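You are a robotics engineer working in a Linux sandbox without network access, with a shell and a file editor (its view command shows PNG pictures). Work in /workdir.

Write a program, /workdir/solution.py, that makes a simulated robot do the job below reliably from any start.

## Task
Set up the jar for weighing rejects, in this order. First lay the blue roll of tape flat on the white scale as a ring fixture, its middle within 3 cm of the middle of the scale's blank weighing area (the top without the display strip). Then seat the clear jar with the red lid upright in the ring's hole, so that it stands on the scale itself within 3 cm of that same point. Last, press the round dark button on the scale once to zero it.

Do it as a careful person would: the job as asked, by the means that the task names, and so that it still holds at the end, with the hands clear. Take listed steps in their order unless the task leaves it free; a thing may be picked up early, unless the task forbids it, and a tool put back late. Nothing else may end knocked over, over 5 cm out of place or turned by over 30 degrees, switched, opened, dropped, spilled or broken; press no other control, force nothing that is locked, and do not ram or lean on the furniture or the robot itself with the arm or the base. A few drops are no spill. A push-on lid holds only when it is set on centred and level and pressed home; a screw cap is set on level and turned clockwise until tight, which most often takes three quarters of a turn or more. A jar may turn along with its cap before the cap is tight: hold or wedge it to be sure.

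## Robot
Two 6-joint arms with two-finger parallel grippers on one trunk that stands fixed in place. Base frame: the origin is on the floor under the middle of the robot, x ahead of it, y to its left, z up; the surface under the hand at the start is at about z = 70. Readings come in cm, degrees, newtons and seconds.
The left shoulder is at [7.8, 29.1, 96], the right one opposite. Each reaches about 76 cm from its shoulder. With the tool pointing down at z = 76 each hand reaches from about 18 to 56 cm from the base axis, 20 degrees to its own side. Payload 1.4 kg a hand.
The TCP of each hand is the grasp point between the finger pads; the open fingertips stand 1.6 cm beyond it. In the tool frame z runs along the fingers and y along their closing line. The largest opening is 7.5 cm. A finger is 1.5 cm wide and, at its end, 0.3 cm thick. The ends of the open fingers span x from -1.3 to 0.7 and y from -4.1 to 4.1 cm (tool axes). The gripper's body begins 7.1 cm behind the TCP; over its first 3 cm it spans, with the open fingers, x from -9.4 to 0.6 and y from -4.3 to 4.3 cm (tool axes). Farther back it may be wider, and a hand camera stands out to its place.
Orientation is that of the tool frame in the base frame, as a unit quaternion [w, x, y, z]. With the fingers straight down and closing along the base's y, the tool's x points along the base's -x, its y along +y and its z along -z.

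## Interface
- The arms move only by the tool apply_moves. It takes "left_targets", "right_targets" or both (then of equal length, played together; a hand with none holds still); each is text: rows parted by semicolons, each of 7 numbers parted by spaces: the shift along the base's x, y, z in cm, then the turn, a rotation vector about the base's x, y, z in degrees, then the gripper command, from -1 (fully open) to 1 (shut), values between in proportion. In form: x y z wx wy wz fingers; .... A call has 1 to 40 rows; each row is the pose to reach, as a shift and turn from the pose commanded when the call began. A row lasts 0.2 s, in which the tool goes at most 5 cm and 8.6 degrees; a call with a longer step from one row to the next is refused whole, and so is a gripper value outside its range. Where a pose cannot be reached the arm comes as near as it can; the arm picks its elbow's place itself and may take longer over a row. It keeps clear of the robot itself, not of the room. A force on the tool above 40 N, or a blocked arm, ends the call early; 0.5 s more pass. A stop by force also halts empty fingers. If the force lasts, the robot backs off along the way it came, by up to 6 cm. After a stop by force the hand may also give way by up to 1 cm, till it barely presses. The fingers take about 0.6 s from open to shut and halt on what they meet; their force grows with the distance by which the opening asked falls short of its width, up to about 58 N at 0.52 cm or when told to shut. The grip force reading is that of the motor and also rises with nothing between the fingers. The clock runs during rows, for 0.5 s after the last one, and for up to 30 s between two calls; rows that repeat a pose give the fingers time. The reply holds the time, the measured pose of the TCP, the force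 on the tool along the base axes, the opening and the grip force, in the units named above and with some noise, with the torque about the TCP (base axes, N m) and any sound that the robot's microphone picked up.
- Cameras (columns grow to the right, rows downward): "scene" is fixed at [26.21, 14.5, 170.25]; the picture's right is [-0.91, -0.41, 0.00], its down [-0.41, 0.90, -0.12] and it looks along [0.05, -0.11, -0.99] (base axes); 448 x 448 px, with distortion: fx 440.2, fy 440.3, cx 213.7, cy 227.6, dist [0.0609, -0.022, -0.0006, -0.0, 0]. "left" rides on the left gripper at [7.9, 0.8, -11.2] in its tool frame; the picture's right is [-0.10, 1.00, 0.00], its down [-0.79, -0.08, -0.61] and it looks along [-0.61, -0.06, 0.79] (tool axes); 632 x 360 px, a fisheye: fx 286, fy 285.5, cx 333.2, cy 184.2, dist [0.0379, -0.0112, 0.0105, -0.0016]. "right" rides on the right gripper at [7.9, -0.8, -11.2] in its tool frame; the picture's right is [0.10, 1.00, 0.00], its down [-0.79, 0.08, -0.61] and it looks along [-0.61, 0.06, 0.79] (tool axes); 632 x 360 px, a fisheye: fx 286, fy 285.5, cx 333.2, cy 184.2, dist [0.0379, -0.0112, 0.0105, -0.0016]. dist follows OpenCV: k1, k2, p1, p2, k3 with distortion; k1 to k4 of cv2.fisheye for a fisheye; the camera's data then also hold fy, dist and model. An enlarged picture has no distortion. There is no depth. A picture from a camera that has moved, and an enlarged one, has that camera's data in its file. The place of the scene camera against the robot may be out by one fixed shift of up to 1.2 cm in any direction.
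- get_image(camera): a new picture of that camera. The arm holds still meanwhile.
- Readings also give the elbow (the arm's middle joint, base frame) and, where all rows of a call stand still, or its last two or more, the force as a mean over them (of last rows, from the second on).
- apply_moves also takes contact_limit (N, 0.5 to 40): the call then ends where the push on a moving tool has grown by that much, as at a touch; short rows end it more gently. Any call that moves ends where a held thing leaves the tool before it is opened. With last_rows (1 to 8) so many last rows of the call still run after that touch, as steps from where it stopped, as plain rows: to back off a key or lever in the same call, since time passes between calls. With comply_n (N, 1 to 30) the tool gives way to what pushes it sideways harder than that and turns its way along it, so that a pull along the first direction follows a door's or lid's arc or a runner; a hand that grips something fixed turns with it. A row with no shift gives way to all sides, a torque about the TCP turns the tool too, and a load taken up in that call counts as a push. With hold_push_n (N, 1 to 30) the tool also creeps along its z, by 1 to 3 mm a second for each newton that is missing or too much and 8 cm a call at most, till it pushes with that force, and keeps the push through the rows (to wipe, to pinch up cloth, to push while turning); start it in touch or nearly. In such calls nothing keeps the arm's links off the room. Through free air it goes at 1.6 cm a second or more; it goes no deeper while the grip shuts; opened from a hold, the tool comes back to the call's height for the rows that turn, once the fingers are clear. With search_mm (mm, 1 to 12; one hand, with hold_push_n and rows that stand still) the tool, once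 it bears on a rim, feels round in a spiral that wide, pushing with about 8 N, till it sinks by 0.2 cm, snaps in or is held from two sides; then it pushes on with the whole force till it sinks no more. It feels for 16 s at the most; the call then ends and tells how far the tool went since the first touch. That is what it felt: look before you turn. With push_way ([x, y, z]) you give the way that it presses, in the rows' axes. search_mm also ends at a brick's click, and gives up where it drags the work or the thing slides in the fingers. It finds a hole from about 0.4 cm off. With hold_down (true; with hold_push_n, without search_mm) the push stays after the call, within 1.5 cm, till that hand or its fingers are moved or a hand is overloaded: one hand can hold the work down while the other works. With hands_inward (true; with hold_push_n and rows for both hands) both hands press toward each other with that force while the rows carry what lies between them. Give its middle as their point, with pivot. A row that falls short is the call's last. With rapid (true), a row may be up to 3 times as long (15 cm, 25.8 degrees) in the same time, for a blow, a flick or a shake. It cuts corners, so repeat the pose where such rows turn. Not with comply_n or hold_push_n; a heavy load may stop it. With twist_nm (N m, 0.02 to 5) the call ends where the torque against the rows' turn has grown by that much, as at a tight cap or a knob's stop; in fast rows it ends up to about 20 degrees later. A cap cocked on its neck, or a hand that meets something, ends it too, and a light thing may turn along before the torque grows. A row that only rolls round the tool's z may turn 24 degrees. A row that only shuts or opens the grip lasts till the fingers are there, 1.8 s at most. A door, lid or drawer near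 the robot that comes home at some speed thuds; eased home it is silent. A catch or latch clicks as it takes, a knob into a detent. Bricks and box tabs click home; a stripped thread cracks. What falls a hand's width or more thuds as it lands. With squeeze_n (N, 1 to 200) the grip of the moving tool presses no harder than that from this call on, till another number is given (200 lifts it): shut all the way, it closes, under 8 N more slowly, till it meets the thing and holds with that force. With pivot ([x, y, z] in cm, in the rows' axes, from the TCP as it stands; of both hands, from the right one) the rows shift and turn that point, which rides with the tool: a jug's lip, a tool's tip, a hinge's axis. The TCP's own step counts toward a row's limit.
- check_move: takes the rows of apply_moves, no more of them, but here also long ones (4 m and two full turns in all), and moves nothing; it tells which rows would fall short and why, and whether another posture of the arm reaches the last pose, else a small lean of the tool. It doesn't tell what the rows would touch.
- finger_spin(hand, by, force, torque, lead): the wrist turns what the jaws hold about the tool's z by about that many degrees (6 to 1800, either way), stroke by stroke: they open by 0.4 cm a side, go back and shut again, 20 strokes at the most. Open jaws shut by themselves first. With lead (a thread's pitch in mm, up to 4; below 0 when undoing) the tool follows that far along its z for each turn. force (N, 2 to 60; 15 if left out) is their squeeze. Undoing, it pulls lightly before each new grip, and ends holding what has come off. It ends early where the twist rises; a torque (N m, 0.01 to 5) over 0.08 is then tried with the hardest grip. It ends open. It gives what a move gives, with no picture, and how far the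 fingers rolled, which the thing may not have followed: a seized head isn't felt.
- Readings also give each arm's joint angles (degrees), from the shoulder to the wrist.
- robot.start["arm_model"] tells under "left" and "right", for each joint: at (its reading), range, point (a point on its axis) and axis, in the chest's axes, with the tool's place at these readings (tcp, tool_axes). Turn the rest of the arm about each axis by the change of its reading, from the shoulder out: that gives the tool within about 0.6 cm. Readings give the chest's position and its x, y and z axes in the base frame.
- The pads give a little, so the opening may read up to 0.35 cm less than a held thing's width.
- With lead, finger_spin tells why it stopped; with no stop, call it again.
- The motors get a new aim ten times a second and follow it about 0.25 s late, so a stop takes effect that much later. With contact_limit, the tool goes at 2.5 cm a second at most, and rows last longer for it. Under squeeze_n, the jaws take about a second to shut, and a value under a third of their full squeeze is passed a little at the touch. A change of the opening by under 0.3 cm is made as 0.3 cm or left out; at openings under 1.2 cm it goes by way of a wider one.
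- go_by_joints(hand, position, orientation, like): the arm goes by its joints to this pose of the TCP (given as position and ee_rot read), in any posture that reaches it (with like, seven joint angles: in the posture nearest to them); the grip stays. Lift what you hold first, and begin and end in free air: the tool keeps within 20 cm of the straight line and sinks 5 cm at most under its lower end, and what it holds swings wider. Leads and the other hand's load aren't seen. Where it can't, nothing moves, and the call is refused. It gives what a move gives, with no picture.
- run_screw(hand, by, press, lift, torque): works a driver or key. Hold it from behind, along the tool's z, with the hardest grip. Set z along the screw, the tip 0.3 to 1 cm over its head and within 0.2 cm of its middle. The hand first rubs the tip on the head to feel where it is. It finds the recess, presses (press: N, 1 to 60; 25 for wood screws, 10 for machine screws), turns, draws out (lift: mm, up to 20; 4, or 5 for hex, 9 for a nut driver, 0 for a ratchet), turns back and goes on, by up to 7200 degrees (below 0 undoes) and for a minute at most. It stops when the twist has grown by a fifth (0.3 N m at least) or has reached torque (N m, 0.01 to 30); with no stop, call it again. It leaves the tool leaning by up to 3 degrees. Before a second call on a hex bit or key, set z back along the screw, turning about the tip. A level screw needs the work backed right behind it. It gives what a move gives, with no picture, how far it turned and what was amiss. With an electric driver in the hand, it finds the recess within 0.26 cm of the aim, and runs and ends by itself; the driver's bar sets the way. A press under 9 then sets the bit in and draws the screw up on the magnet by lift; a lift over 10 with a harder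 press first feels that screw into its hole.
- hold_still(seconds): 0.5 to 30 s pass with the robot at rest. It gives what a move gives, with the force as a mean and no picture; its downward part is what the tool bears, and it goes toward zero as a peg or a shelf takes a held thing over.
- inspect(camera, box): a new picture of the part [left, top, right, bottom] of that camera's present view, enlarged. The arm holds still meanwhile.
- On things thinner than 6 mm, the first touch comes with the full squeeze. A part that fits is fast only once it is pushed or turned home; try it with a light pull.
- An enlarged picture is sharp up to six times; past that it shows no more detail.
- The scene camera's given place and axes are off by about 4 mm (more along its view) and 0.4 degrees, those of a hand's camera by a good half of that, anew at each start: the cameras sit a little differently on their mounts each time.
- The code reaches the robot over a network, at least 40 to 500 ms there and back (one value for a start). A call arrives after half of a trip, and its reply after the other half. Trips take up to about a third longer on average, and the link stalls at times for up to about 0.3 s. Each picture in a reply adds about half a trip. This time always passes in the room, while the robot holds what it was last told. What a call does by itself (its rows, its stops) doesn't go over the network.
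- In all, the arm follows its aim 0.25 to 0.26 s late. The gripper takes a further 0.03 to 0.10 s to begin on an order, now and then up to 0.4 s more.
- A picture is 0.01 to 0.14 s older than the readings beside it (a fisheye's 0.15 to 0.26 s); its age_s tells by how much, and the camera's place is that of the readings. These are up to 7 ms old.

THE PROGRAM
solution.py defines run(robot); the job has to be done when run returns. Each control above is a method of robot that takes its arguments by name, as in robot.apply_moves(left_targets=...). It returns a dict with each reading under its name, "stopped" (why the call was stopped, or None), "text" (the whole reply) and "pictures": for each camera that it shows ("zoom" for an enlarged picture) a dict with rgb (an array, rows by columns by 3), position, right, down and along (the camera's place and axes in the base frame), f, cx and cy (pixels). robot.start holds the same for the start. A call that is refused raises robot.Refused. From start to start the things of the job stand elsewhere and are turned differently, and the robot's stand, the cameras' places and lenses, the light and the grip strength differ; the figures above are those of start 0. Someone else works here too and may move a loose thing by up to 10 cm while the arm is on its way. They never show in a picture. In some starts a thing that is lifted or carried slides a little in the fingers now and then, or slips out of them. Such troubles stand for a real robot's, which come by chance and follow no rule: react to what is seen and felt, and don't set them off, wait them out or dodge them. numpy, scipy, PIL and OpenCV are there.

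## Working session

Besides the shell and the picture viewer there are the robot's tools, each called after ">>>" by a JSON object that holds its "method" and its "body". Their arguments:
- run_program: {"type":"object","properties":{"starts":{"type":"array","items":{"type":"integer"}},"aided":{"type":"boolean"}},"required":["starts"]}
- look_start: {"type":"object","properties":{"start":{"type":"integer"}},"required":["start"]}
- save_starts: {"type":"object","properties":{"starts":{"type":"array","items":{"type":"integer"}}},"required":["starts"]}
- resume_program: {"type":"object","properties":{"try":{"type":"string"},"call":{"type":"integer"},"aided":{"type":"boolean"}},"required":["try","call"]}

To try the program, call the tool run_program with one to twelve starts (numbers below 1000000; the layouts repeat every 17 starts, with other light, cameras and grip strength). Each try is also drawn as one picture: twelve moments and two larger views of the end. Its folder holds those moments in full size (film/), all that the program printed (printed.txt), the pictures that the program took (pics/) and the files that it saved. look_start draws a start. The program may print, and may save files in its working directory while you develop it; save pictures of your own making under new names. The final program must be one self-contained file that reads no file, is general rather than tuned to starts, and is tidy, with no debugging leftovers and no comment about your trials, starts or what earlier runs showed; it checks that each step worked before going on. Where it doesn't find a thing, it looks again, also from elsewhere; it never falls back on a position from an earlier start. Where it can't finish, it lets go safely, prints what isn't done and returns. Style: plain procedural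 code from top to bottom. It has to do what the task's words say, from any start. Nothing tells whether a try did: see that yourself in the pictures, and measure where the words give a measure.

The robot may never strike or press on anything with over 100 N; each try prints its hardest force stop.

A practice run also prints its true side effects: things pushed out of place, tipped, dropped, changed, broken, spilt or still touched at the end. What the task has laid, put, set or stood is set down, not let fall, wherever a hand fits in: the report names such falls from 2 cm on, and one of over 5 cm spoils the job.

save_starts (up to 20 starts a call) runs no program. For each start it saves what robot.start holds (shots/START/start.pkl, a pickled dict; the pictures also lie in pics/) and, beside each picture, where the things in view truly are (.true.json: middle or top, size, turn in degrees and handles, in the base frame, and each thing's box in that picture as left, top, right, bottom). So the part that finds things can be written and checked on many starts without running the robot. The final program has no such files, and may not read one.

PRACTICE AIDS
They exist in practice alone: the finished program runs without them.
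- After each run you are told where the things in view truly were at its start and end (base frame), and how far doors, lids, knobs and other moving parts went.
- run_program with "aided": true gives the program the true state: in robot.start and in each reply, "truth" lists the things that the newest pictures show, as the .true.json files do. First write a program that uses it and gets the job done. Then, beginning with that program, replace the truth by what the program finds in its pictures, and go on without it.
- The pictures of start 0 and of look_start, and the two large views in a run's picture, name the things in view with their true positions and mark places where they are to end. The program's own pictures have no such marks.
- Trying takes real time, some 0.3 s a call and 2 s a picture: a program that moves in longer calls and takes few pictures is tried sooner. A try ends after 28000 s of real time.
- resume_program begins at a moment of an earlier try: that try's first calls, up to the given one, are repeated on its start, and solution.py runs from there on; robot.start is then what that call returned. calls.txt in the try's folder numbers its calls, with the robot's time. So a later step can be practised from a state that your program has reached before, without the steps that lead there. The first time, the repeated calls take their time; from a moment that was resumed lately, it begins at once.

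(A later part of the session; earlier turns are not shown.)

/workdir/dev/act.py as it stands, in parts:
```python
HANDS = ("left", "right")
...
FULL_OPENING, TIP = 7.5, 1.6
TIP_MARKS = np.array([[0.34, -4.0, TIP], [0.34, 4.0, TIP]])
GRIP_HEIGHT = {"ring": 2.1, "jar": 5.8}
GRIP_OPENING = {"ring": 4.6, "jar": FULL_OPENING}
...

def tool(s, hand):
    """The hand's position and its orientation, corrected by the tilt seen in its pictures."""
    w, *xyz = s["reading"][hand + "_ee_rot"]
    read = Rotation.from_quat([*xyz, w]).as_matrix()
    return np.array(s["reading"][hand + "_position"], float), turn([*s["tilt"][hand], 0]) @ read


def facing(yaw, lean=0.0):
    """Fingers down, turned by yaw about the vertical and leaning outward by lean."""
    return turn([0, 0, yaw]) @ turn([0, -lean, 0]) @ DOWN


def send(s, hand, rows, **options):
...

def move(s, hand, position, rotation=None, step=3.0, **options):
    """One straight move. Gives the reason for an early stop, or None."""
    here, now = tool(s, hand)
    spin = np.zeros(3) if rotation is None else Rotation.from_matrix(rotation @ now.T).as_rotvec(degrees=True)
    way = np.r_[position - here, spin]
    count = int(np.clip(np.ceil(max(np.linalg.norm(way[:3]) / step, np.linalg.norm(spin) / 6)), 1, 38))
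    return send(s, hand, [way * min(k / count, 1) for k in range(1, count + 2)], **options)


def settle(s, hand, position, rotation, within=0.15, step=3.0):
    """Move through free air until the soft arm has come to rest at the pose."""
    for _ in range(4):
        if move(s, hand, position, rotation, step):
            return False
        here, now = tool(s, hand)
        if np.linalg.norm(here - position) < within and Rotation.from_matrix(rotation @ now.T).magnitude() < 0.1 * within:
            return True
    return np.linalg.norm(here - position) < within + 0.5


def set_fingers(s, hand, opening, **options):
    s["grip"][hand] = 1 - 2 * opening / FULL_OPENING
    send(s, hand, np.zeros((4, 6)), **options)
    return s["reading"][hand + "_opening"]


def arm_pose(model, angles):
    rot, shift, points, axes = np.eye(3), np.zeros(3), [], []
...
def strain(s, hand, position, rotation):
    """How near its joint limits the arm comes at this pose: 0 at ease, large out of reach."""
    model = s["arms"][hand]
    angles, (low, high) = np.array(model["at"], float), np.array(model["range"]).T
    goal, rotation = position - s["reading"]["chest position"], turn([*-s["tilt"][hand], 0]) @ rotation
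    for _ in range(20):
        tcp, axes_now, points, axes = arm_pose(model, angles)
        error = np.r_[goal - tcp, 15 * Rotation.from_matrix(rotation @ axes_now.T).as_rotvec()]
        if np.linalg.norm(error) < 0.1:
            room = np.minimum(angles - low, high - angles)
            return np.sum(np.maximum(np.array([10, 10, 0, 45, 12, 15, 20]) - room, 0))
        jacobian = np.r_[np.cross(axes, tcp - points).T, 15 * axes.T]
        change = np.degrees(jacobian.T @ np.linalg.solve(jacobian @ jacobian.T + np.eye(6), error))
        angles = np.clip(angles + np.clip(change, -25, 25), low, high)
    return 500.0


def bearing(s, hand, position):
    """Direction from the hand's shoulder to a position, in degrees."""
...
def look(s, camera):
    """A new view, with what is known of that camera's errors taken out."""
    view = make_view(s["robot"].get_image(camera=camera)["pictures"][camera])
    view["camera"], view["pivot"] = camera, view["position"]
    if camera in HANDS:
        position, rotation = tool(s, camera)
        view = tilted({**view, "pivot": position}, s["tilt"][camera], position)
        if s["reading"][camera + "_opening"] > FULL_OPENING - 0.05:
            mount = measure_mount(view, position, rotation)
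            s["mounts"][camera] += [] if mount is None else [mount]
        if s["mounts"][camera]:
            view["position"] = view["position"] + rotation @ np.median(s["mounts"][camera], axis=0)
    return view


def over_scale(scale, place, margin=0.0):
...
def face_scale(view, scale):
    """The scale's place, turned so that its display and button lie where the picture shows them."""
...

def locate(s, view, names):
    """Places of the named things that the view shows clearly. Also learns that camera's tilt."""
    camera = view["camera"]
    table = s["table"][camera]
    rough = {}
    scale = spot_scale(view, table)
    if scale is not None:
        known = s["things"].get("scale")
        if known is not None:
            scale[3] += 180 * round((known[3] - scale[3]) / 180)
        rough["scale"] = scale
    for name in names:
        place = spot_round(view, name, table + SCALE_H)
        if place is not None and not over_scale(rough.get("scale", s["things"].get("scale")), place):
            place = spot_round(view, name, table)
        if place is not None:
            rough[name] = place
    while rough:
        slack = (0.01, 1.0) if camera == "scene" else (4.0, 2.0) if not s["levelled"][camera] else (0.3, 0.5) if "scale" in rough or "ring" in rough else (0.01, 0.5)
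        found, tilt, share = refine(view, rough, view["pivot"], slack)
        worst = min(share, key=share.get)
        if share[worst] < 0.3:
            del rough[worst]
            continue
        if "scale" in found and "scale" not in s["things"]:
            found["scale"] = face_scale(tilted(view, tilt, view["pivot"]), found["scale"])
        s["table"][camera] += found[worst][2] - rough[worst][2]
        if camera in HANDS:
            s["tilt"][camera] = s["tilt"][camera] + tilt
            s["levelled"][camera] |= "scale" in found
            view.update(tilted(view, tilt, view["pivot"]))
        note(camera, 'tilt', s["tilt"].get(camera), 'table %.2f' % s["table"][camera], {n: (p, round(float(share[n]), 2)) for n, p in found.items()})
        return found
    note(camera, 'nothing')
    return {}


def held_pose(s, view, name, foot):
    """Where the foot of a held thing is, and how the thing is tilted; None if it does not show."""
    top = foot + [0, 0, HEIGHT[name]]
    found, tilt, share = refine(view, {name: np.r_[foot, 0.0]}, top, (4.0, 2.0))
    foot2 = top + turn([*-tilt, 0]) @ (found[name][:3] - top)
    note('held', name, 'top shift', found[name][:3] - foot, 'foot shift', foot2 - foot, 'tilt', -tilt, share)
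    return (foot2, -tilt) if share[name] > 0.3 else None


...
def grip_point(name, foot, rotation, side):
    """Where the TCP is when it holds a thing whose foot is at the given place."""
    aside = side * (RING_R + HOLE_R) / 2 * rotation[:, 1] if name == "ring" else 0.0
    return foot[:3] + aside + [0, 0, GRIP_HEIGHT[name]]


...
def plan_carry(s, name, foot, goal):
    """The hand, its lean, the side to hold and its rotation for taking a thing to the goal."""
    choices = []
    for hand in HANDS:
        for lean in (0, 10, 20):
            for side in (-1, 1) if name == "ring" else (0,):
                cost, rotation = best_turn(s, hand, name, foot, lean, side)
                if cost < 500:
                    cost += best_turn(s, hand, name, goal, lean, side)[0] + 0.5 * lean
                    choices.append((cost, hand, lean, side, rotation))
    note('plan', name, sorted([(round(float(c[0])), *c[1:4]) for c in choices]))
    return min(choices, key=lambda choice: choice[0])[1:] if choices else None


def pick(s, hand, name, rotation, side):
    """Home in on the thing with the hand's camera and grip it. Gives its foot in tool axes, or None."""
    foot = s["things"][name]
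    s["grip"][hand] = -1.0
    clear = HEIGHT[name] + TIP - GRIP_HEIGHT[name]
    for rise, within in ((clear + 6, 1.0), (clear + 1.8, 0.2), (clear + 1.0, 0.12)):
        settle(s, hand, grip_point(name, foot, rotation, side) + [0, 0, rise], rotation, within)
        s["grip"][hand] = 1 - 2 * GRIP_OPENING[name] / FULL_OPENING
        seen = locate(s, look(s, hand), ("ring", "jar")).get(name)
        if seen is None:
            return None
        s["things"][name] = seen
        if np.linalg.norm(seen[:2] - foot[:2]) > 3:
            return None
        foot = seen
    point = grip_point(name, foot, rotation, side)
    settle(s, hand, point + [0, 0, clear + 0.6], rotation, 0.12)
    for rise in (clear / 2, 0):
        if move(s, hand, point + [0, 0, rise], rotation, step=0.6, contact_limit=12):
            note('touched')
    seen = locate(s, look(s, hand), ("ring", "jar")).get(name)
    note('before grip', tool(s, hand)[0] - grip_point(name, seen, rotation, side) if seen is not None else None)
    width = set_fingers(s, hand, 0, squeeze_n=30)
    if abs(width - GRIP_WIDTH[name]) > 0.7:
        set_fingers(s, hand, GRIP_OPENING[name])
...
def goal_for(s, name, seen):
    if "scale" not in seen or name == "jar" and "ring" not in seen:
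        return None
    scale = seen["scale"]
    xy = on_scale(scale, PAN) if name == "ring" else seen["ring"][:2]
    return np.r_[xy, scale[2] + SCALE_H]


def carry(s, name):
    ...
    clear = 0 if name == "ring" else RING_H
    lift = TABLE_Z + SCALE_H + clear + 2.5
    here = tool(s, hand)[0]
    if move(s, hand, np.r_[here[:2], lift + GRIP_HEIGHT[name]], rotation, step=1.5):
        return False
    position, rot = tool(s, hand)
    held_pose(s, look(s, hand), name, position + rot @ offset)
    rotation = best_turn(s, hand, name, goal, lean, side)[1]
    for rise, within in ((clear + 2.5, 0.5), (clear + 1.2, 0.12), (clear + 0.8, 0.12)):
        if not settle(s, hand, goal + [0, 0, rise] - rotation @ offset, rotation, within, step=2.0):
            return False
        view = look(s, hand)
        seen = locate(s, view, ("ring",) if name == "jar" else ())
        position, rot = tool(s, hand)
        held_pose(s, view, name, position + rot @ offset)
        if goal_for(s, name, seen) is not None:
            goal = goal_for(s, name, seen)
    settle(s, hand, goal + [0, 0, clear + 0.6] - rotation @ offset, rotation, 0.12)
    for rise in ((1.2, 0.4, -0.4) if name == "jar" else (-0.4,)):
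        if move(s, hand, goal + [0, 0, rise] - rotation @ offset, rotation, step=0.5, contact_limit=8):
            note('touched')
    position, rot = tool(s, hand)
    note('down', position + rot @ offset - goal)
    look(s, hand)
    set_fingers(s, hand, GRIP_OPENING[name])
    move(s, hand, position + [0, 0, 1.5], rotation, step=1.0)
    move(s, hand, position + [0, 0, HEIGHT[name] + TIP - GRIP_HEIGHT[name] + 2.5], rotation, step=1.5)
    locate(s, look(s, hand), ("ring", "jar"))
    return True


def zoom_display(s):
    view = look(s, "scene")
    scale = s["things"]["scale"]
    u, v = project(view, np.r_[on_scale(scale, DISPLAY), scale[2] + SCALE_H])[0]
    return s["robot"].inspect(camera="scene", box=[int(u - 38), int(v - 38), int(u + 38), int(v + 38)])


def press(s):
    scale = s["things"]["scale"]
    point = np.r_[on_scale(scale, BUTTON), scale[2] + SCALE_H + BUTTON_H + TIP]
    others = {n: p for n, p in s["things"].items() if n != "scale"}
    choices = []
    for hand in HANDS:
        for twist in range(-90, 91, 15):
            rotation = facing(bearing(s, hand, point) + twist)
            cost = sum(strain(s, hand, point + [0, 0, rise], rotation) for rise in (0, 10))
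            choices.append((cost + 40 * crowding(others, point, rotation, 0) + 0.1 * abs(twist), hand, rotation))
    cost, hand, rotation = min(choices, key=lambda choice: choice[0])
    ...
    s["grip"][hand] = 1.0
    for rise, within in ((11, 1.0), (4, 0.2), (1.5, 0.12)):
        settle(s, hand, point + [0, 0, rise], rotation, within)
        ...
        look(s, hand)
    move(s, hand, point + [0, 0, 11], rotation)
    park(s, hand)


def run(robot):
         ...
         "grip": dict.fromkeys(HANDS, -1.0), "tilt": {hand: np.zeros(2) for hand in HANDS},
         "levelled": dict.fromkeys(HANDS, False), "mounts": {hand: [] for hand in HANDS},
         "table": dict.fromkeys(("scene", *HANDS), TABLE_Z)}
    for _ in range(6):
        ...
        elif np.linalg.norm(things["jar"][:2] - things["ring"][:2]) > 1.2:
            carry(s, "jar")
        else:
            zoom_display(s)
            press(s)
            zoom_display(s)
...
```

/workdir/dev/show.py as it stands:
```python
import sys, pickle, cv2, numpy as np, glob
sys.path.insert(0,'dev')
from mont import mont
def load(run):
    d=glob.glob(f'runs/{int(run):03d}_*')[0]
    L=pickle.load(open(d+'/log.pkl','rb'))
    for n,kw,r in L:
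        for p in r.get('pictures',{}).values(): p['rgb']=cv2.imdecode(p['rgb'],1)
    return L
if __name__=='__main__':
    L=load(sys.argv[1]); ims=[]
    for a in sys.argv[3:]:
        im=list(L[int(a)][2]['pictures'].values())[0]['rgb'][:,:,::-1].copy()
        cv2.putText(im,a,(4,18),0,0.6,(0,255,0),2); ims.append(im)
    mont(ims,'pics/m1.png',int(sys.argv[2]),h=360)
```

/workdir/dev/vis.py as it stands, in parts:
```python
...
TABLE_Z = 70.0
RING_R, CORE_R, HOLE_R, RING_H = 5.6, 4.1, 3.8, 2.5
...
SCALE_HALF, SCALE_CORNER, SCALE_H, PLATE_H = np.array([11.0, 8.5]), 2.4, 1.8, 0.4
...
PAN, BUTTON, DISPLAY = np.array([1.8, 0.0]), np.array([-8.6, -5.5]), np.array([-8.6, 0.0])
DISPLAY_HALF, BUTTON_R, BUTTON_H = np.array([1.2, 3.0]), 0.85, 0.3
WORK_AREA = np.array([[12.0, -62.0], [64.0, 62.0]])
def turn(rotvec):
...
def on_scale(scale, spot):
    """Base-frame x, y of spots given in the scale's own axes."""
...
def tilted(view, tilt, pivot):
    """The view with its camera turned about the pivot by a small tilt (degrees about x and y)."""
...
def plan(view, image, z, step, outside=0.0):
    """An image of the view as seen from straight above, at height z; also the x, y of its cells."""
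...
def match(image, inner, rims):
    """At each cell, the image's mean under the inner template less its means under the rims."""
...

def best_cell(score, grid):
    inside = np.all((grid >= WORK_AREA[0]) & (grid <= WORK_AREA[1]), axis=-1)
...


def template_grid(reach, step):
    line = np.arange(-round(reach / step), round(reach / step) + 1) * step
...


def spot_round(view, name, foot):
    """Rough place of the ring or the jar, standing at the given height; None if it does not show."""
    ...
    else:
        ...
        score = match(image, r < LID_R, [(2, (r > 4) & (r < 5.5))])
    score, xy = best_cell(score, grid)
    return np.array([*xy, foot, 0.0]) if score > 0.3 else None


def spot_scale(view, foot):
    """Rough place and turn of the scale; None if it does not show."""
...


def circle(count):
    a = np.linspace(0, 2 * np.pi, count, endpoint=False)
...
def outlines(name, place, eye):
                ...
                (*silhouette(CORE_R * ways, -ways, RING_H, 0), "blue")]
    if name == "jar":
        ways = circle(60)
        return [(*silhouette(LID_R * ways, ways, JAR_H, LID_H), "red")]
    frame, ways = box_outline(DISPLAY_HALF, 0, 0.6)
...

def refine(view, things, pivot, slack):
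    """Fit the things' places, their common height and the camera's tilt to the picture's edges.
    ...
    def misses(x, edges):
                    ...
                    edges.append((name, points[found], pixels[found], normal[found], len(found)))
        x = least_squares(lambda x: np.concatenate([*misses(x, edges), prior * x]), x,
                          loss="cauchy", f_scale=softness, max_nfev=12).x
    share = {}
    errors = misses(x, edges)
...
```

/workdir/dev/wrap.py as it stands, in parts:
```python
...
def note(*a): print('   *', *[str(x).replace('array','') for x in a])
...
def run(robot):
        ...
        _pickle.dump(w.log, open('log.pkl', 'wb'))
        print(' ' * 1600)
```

View /workdir/pics/m2.png

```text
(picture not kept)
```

View /workdir/pics/m1.png

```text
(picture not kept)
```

```bash
cd /workdir; ls dev runs; cat > dev/t_fric.py <<'EOF'
import sys
sys.path.insert(0,'dev')
from show import load
exec(open('dev/vis.py').read()); exec(open('dev/act.py').read())
np.set_printoptions(precision=2, suppress=True, linewidth=200)
L=load(sys.argv[1]); st=L[0][2]; M=st['arm_model']
def ik(model,p,R,q):
    q=np.array(q,float)
    for k in range(40):
        pp,RR,pts,ax=arm_pose(model,q)
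        e=np.r_[p-pp,15*Rotation.from_matrix(R@RR.T).as_rotvec()]
        J=np.r_[np.cross(ax,pp-pts).T,15*ax.T]
        q=q+np.degrees(J.T@np.linalg.solve(J@J.T+0.1*np.eye(6),e))
    return q
cmd={h:arm_pose(M[h],np.array(M[h]['at']))[:2] for h in HANDS}
prev={h:np.array(st[h+'_joint angles']) for h in HANDS}
J=[0,1,3,4,5,6]
for i,(n,kw,r) in enumerate(L):
    if n!='apply_moves': continue
    h='left' if 'left_targets' in kw else 'right'
    row=np.array(kw[h+'_targets'].split(';')[-1].split(),float)
    cmd[h]=(cmd[h][0]+row[:3],turn(row[3:6])@cmd[h][1])
    q=np.array(r[h+'_joint angles']); qc=ik(M[h],*cmd[h],q)
    if h==sys.argv[2]: print(i,'dq',(q-prev[h])[J],'cmd-meas',(qc-q)[J],'STOP' if r['stopped'] else '')
    prev[h]=q
print(L[35][2]['stopped']); print(L[116][2]['text'][-300:]); print([k for k in L[116][2] if 'left' not in k and 'right' not in k])
EOF
python3 dev/t_fric.py 6 left | sed 's/  */ /g'
```

```text
dev:
act.py
base.py
e1.py
mont.py
show.py
t_arm.py
t_bias.py
t_col.py
t_geo.py
t_reach.py
t_seq.py
t_tip.py
t_tip2.py
t_vis.py
vis.py
wrap.py

runs:
002_start0
003_start0
006_start0
1 dq [-31.2 -4.4 19.6 -15.5 0. -31. ] cmd-meas [ 0.09 0.2 0.41 -0.25 -0.41 0.04] 
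48 dq [ -7. 19.4 -6.9 -29.2 0. 3.6] cmd-meas [ 0.1 0.79 -0.15 -0.66 -0.22 0.48] 
50 dq [ 0.3 3.6 7.4 -13.8 -0.8 1.3] cmd-meas [ 0.71 0.81 0.66 -1.03 -0.39 0.73] 
51 dq [ 0.6 0. 1.4 -0.7 -0.3 0.4] cmd-meas [ 0.72 0.72 0.1 -0.58 -0.23 0.64] 
52 dq [ 0.1 0. -0.1 0. 0. 0. ] cmd-meas [ 0.65 0.6 -0.14 -0.21 -0.12 0.56] 
53 dq [0.2 0. 0. 0. 0.1 0.2] cmd-meas [ 0.4 0.38 -0.35 -0.01 -0.14 0.21] 
55 dq [ 0.1 0.1 0. -1. 0. 0. ] cmd-meas [ 0.51 1.15 -0.25 -0.21 0.16 0.4 ] 
56 dq [0.2 0.8 0. 0. 0.2 0. ] cmd-meas [ 0.39 1.08 -0.06 -0.44 0.17 0.48] 
58 dq [ 0. 0.7 0. -0.7 0.2 0.3] cmd-meas [ 0.27 1.01 0.32 -0.61 -0.03 0.21] 
59 dq [-0.1 0.1 0.2 -0.2 0. 0. ] cmd-meas [ 0.16 0.79 0.52 -0.78 -0.33 -0.05] 
60 dq [ 0. 3.8 2.2 -6. -0.1 -0.2] cmd-meas [ 0.07 0.84 0.3 -0.7 -0.39 -0.11] 
61 dq [-0.1 3.7 0.5 -4.2 0. 0. ] cmd-meas [ 0.08 0.74 0.64 -1.15 -0.53 -0.14] 
63 dq [ 0. 0.1 0. -0.3 0.1 -0.1] cmd-meas [ 0.08 0.64 0.64 -0.85 -0.63 -0.04] 
65 dq [ 0. -8.5 -3. 13. -0.2 0. ] cmd-meas [-0.01 -0.65 -0.49 0.1 -0.67 -0.07] 
67 dq [ 42.4 16.8 -34.4 14.7 -0.8 -1.7] cmd-meas [ 0.12 1.17 -1.34 0.7 -0.6 -0.39] 
68 dq [ 0.4 0.8 0.1 -0.2 0. -0.1] cmd-meas [ 0.19 0.88 -0.27 -0.2 -0.54 -0.1 ] 
70 dq [ 0.3 2.6 -0.4 0.2 0.4 0.2] cmd-meas [ 0.24 0.94 -1.16 0.13 -0.11 -0.02] 
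71 dq [ 0.1 0.2 -1.5 0.7 0.4 0. ] cmd-meas [ 0.16 0.71 -0.42 -0.34 0. -0.02] 
72 dq [-0.1 0. 0.1 -0.2 0. 0. ] cmd-meas [ 0.21 0.52 0.14 -0.6 -0.05 -0.09] 
73 dq [ 0. -0.1 1. -0.6 0. 0. ] cmd-meas [ 0.16 0.44 -0.24 -0.31 -0.13 -0.16] 
75 dq [ 0.1 2.6 -3.1 0.4 0. 0. ] cmd-meas [ 0.27 1.33 -1.79 0.5 0.06 -0.08] 
76 dq [ 0. 0.6 -1. 0.1 0. 0. ] cmd-meas [ 0.4 1.63 -2.33 1.24 0.32 0.05] 
78 dq [ 0.2 0.8 -1.2 1. 0.2 0. ] cmd-meas [ 0.31 1.12 -1.22 0.39 0.32 0.2 ] 
79 dq [ 0.1 0.9 1.8 -3.1 0.2 0.1] cmd-meas [ 0.21 1.27 -0.32 -0.56 0.14 0.23] 
80 dq [-0.2 1.1 1.6 -2.5 -0.1 0.3] cmd-meas [ 0.27 1.09 -0.55 -0.14 -0.06 -0.01] STOP
81 dq [ 0. 0. 0. -0.3 0. -0.2] cmd-meas [ 0.31 1.71 -0.32 -0.75 -0.15 -0.07] 
83 dq [ 0.1 0. 0.2 -0.5 0. 0. ] cmd-meas [ 0.21 1.71 -0.52 -0.25 -0.15 -0.07] 
84 dq [ 0. 0. -0.4 2.4 0. -0.2] cmd-meas [ 0.09 0.42 -1.38 0.42 -0.31 -0.02] 
85 dq [-0.2 -4.2 -9.2 12.1 -0.3 -0.1] cmd-meas [ 0.17 -0.28 -0.27 -0.14 -0.16 0.19] 
89 dq [-37.4 -47.5 44.2 18.9 -0.3 -3.3] cmd-meas [ 0.16 0.32 1.27 -0.7 -0.12 -0.14] 
95 dq [ 51.1 53.8 -56.5 7.2 0.1 3.5] cmd-meas [ 0.38 1.49 -0.27 -0.39 -0.13 -0.22] 
97 dq [-0.1 7.2 2.6 -9.9 0.1 -0.7] cmd-meas [ 0.24 1.54 0.26 -0.96 0.22 -0.16] 
98 dq [ 0. -0.3 3.7 -2.5 0.3 -0.1] cmd-meas [ 0.01 1.32 -1.49 0.19 0.13 -0.08] 
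99 dq [-0.2 0.2 -2.6 1.6 -0.1 -0.1] cmd-meas [ 0.05 0.94 -0.83 -0.06 0.18 0.09] 
101 dq [-0.1 1.6 0. -2.6 0.2 0.1] cmd-meas [ 0.07 1.93 -0.28 -0.48 0.03 0.1 ] 
102 dq [-0.1 0.7 1.9 -1.3 0. -0.1] cmd-meas [ 0.19 2.36 -1.94 0.61 -0.12 0.3 ] 
103 dq [ 0.1 0.4 -1.2 0.8 0. 0.2] cmd-meas [ 0.15 2.26 -2.11 0.66 -0.31 0.23] 
104 dq [ 0. -0.1 0. 0. 0. 0. ] cmd-meas [ 0.17 2.26 -2.21 0.83 -0.31 0.19] 
106 dq [ 0.1 0.5 -0.3 0. 0. 0.1] cmd-meas [ 0.21 2.45 -2.42 0.75 -0.33 0.15] 
107 dq [ 0. 0.4 -0.3 -0.2 -0.1 0. ] cmd-meas [ 0.24 2.2 -2.09 0.7 -0.31 0.16] 
108 dq [-0.1 0.1 0. 0.1 -0.1 -0.1] cmd-meas [ 0.28 1.72 -1.64 0.51 -0.19 0.28] 
109 dq [ 0.1 0. -0.1 0. 0. 0. ] cmd-meas [ 0.25 1.4 -1.21 0.37 -0.12 0.33] 
110 dq [ 0. 0. 0.2 -0.5 0. 0. ] cmd-meas [ 0.25 2.03 -1.26 0.1 -0.12 0.33] 
112 dq [ 0. 0.1 0.1 -0.3 0. 0.1] cmd-meas [ 0.25 2.31 -1.3 -0.05 -0.12 0.23] 
114 dq [ 0.1 0.4 -0.1 -0.4 0. 0. ] cmd-meas [ 0.15 2.3 -1.15 -0.08 -0.12 0.23] 
116 dq [ 0. 0.5 0. -0.2 0. 0. ] cmd-meas [ 0.15 2.2 -1.13 -0.3 -0.12 0.23] 
118 dq [-0.1 0. 0.1 0. 0. 0. ] cmd-meas [ 0.25 2.6 -1.22 -0.72 -0.12 0.23] 
120 dq [ 0. 0.1 0. -0.2 0. 0. ] cmd-meas [ 0.25 2.92 -1.22 -0.92 -0.12 0.23] 
122 dq [ 0. -5.8 -10. 16.8 0.1 0.1] cmd-meas [ 0.2 -0.03 0.1 -0.32 -0.2 0.18] 
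123 dq [-0.1 0.1 -3.9 4.3 0. 0. ] cmd-meas [ 0.3 -0.13 -0.25 -0.37 -0.2 0.18] 
124 dq [-50.1 -56.5 65. -10.3 0.2 -2.6] cmd-meas [ 0.1 -0.32 0.73 -0.74 -0.3 -0.35] 
stopped in row 3 (right hand): the force on the tool changed by as much as was asked; the commanded pose now lies on the row's line, as far along as the tool got
right_gripper_force: 0.2
right_joint angles: [-5.7, 4.7, 0.0, 104.4, 69.8, 86.8, -5.2]
right_elbow: [10.19, -30.4, 122.29]
left joints allow a turn about the tool's z of: [120.0, -120.0]
chest position: [-0.01, 0.01, 95.99]
chest axes: [[1.0, 0.0, 0.0], [0.0, 1.0, 0.0], [0.0, 0.0, 1.0]]
heard: click
['stopped', 'text', 'time', 'chest position', 'chest axes', 'heard', 'truth', 'pictures']
```

```bash
cd /workdir; python3 - <<'EOF'
s=open('dev/vis.py').read()
old=s[s.index('def best_cell'):s.index('def template_grid')]
s=s.replace(old,'''def best_cell(score, grid, area):
    inside = np.all((grid >= area[0]) & (grid <= area[1]), axis=-1)
    cell = np.unravel_index(np.argmax(np.where(inside, score, -9)), score.shape)
    return score[cell], grid[cell]


''')
s=s.replace("score, xy = best_cell(score, grid)\n    return np.array([*xy, foot, 0.0])","score, xy = best_cell(score, grid, WORK_AREA)\n    return np.array([*xy, foot, 0.0])")
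old=s[s.index('def spot_scale'):s.index('def circle')]
s=s.replace(old,'''def spot_scale(view, known=None):
    """Rough place and turn of the scale, close to its known place if there is one; None if it does not show."""
    step = 0.5
    covered = np.maximum(view["blue"], view["red"])
    image, grid = plan(view, view["white"] + 0.5 * covered + 0.3 * view["dark"], TABLE_Z + SCALE_H, step, 0.3)
    area, yaws, best = WORK_AREA, np.arange(-90, 90, 6), (0.4, None)
    if known is not None:
        area, yaws, best = known[:2] + [[-7], [7]], known[3] + np.arange(-9, 10, 3), (0.2, None)
    for yaw in yaws:
        gap = np.max(np.abs(template_grid(17, step) @ turn([0, 0, yaw])[:2, :2]) - SCALE_HALF, axis=-1)
        score, xy = best_cell(match(image, gap < 0, [(1, (gap > 0) & (gap < 2.5))]), grid, area)
        if score > best[0]:
            best = (score, np.array([*xy, TABLE_Z, yaw]))
    return best[1]


''')
s=s.replace('''        x = least_squares(lambda x: np.concatenate([*misses(x, edges), prior * x]), x,
                          loss="cauchy", f_scale=softness, max_nfev=12).x
''','''        x = least_squares(lambda x: np.r_[damped(np.concatenate(misses(x, edges)), softness), prior * x], x, max_nfev=12).x
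''')
s=s.replace('''def refine(view''','''def damped(errors, softness):
    """Errors with the large ones made small, so that stray edges count for little."""
    return np.sign(errors) * softness * np.sqrt(np.log1p((errors / softness) ** 2))


def refine(view''')
open('dev/vis.py','w').write(s)

s=open('dev/act.py').read()
old=s[s.index('def tool('):s.index('def facing')]
s=s.replace(old,'''def arm_turn(s, hand):
    """The turn from the arm's own plane to the base frame."""
    return turn([0, 0, bearing(s, hand, np.array(s["reading"][hand + "_position"]))])[:2, :2]


def tilt_at(s, hand, position):
    """How the hand truly tilts against its readings at a position; the tilt swings round with the arm."""
    return turn([0, 0, bearing(s, hand, position)])[:2, :2] @ s["tilt"][hand]


def tool(s, hand):
    """The hand's position and its orientation, corrected by the tilt seen in its pictures."""
    position = np.array(s["reading"][hand + "_position"], float)
    w, *xyz = s["reading"][hand + "_ee_rot"]
    return position, turn([*tilt_at(s, hand, position), 0]) @ Rotation.from_quat([*xyz, w]).as_matrix()


''')
old=s[s.index('def move('):s.index('def set_fingers')]
s=s.replace(old,'''def move(s, hand, position, rotation=None, step=3.0, **options):
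    """One straight move. Gives the reason for an early stop, or None."""
    here, now = tool(s, hand)
    spin = np.zeros(3)
    if rotation is not None:
        change = turn([*-tilt_at(s, hand, position), 0]) @ rotation @ now.T @ turn([*tilt_at(s, hand, here), 0])
        spin = Rotation.from_matrix(change).as_rotvec(degrees=True)
    way = np.r_[position - here, spin]
    count = int(np.clip(np.ceil(max(np.linalg.norm(way[:3]) / step, np.linalg.norm(spin) / 6)), 1, 38))
    return send(s, hand, [way * min(k / count, 1) for k in range(1, count + 2)], **options)


def settle(s, hand, position, rotation, within, step=3.0):
    """Come to rest over a place. Small errors of height are left: the joints' friction makes reversals coarse."""
    goal = np.array(position)
    for _ in range(4):
        if move(s, hand, goal, rotation, step):
            return False
        here = tool(s, hand)[0]
        miss = np.linalg.norm(here[:2] - position[:2])
        if miss < within and abs(here[2] - position[2]) < 0.5 + within:
            return True
        goal[2] = here[2] - 0.05 if abs(here[2] - position[2]) < 0.5 else position[2]
    return miss < within + 0.4


''')
s=s.replace('turn([*-s["tilt"][hand], 0]) @ rotation','turn([*-tilt_at(s, hand, position), 0]) @ rotation')
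s=s.replace('np.array([10, 10, 0, 45, 12, 15, 20])','np.array([10, 10, 0, 38, 12, 15, 20])')
s=s.replace('view = tilted({**view, "pivot": position}, s["tilt"][camera], position)','view = tilted({**view, "pivot": position}, tilt_at(s, camera, position), position)')
old=s[s.index('def locate('):s.index('def held_pose')]
s=s.replace(old,'''def locate(s, view, names):
    """Places of the scale and the named things, as far as the view shows them. Also learns a hand's tilt."""
    camera, pivot, known = view["camera"], view["pivot"], s["things"].get("scale")
    rough = {"scale": spot_scale(view, known)}
    scale = known if rough["scale"] is None else rough["scale"]
    for name in names:
        rough[name] = spot_round(view, name, TABLE_Z + SCALE_H)
        if rough[name] is not None and not over_scale(scale, rough[name]):
            rough[name] = spot_round(view, name, TABLE_Z)
    rough = {name: place for name, place in rough.items() if place is not None}
    if camera in HANDS and s["levelled"][camera]:
        steep = 2.0 * (view["position"][2] - TABLE_Z)
        rough = {name: place for name, place in rough.items()
                 if np.linalg.norm(place[:2] - view["position"][:2]) < steep}
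    while rough:
        if camera == "scene":
            slack = (0.01, 1.0)
        elif not s["levelled"][camera]:
            slack = (4.0, 0.4)
        else:
            slack = (0.7 if "scale" in rough or "ring" in rough else 0.01, 0.4)
        found, tilt, share = refine(view, rough, pivot, slack)
        worst = min(share, key=share.get)
        if share[worst] < 0.25:
            del rough[worst]
            continue
        view.update(tilted(view, tilt, pivot))
        if "scale" in found and known is None:
            found["scale"] = face_scale(view, found["scale"])
        if camera in HANDS:
            s["tilt"][camera] = s["tilt"][camera] + arm_turn(s, camera).T @ tilt
            s["levelled"][camera] |= share.get("scale", 0) > 0.5
        note(camera, 'tilt', s["tilt"].get(camera), {n: (p, round(float(share[n]), 2)) for n, p in found.items()})
        return found
    note(camera, 'nothing')
    return {}


''')
s=s.replace('''    aside = side * (RING_R + HOLE_R) / 2 * rotation[:, 1] if name == "ring" else 0.0
    return foot[:3] + aside + [0, 0, GRIP_HEIGHT[name]]''','''    return foot[:3] + [0, 0, GRIP_HEIGHT[name]] + rotation @ [PAD_OFFSET[name], side * (RING_R + HOLE_R) / 2, 0]''')
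s=s.replace('GRIP_HEIGHT = {"ring": 2.1, "jar": 5.8}','GRIP_HEIGHT = {"ring": 2.1, "jar": 6.2}\nPAD_OFFSET = {"ring": 0.6, "jar": 0.3}')
s=s.replace('[0] + 0.5 * lean','[0] + 1.2 * lean')
s=s.replace('''    for rise, within in ((clear + 6, 1.0), (clear + 1.8, 0.2), (clear + 1.0, 0.12)):''','''    for rise, within in ((clear + 7, 1.5), (clear + 3.0, 0.6), (clear + 1.6, 0.3)):''')
s=s.replace('settle(s, hand, point + [0, 0, clear + 0.6], rotation, 0.12)','settle(s, hand, point + [0, 0, clear + 0.6], rotation, 0.2)')
s=s.replace('''    seen = locate(s, look(s, hand), ("ring", "jar")).get(name)
    note('before grip', tool(s, hand)[0] - grip_point(name, seen, rotation, side) if seen is not None else None)
''','''    look(s, hand)
    note('before grip', tool(s, hand)[0] - point)
''')
s=s.replace('((clear + 2.5, 0.5), (clear + 1.2, 0.12), (clear + 0.8, 0.12))','((clear + 2.5, 1.0), (clear + 1.5, 0.3))')
s=s.replace('settle(s, hand, goal + [0, 0, clear + 0.6] - rotation @ offset, rotation, 0.12)','settle(s, hand, goal + [0, 0, clear + 0.7] - rotation @ offset, rotation, 0.2)\n    look(s, hand)')
s=s.replace('''    move(s, hand, position + [0, 0, 1.5], rotation, step=1.0)
''','')
s=s.replace('''    if "scale" not in seen or name == "jar" and "ring" not in seen:
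        return None
    scale = seen["scale"]
    xy = on_scale(scale, PAN) if name == "ring" else seen["ring"][:2]
    return np.r_[xy, scale[2] + SCALE_H]''','''    if name == "jar":
        return seen["ring"][:3] if "ring" in seen else None
    return np.r_[on_scale(seen["scale"], PAN), seen["scale"][2] + SCALE_H] if "scale" in seen else None''')
old=s[s.index('    for rise, within in ((11, 1.0)'):s.index('    move(s, hand, point + [0, 0, 11], rotation)\n    park')]
s=s.replace(old,'''    for rise, within in ((11, 1.5), (4.5, 0.6), (2.2, 0.3)):
        settle(s, hand, point + [0, 0, rise], rotation, within)
        scale = locate(s, look(s, hand), ("ring",)).get("scale", scale)
        point = np.r_[on_scale(scale, BUTTON), scale[2] + SCALE_H + BUTTON_H + TIP]
    settle(s, hand, point + [0, 0, 1.0], rotation, 0.2)
    move(s, hand, point + [0, 0, -1.2], rotation, step=0.6)
    note('press', tool(s, hand)[0] - point)
    look(s, hand)
    for depth in range(2):
        send(s, hand, [[0, 0, -0.5, 0, 0, 0]] * 3)
        note('press', tool(s, hand)[0] - point)
        look(s, hand)
''')
s=s.replace('''"mounts": {hand: [] for hand in HANDS},
         "table": dict.fromkeys(("scene", *HANDS), TABLE_Z)}''','''"mounts": {hand: [] for hand in HANDS}}''')
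s=s.replace('''            carry(s, "jar")
        else:
            zoom_display(s)
''','''            carry(s, "jar")
        else:
''').replace('''            return
        zoom_display(s)
''','''            return
''')
open('dev/act.py','w').write(s)
s=open('dev/wrap.py').read()
s=s.replace("        print(' ' * 1600)\n","        print(' ' * 3000)\n")
open('dev/wrap.py','w').write(s)
EOF
cat dev/vis.py dev/act.py dev/wrap.py > solution.py; python3 -c "import solution"
```

```text
(no output)
```

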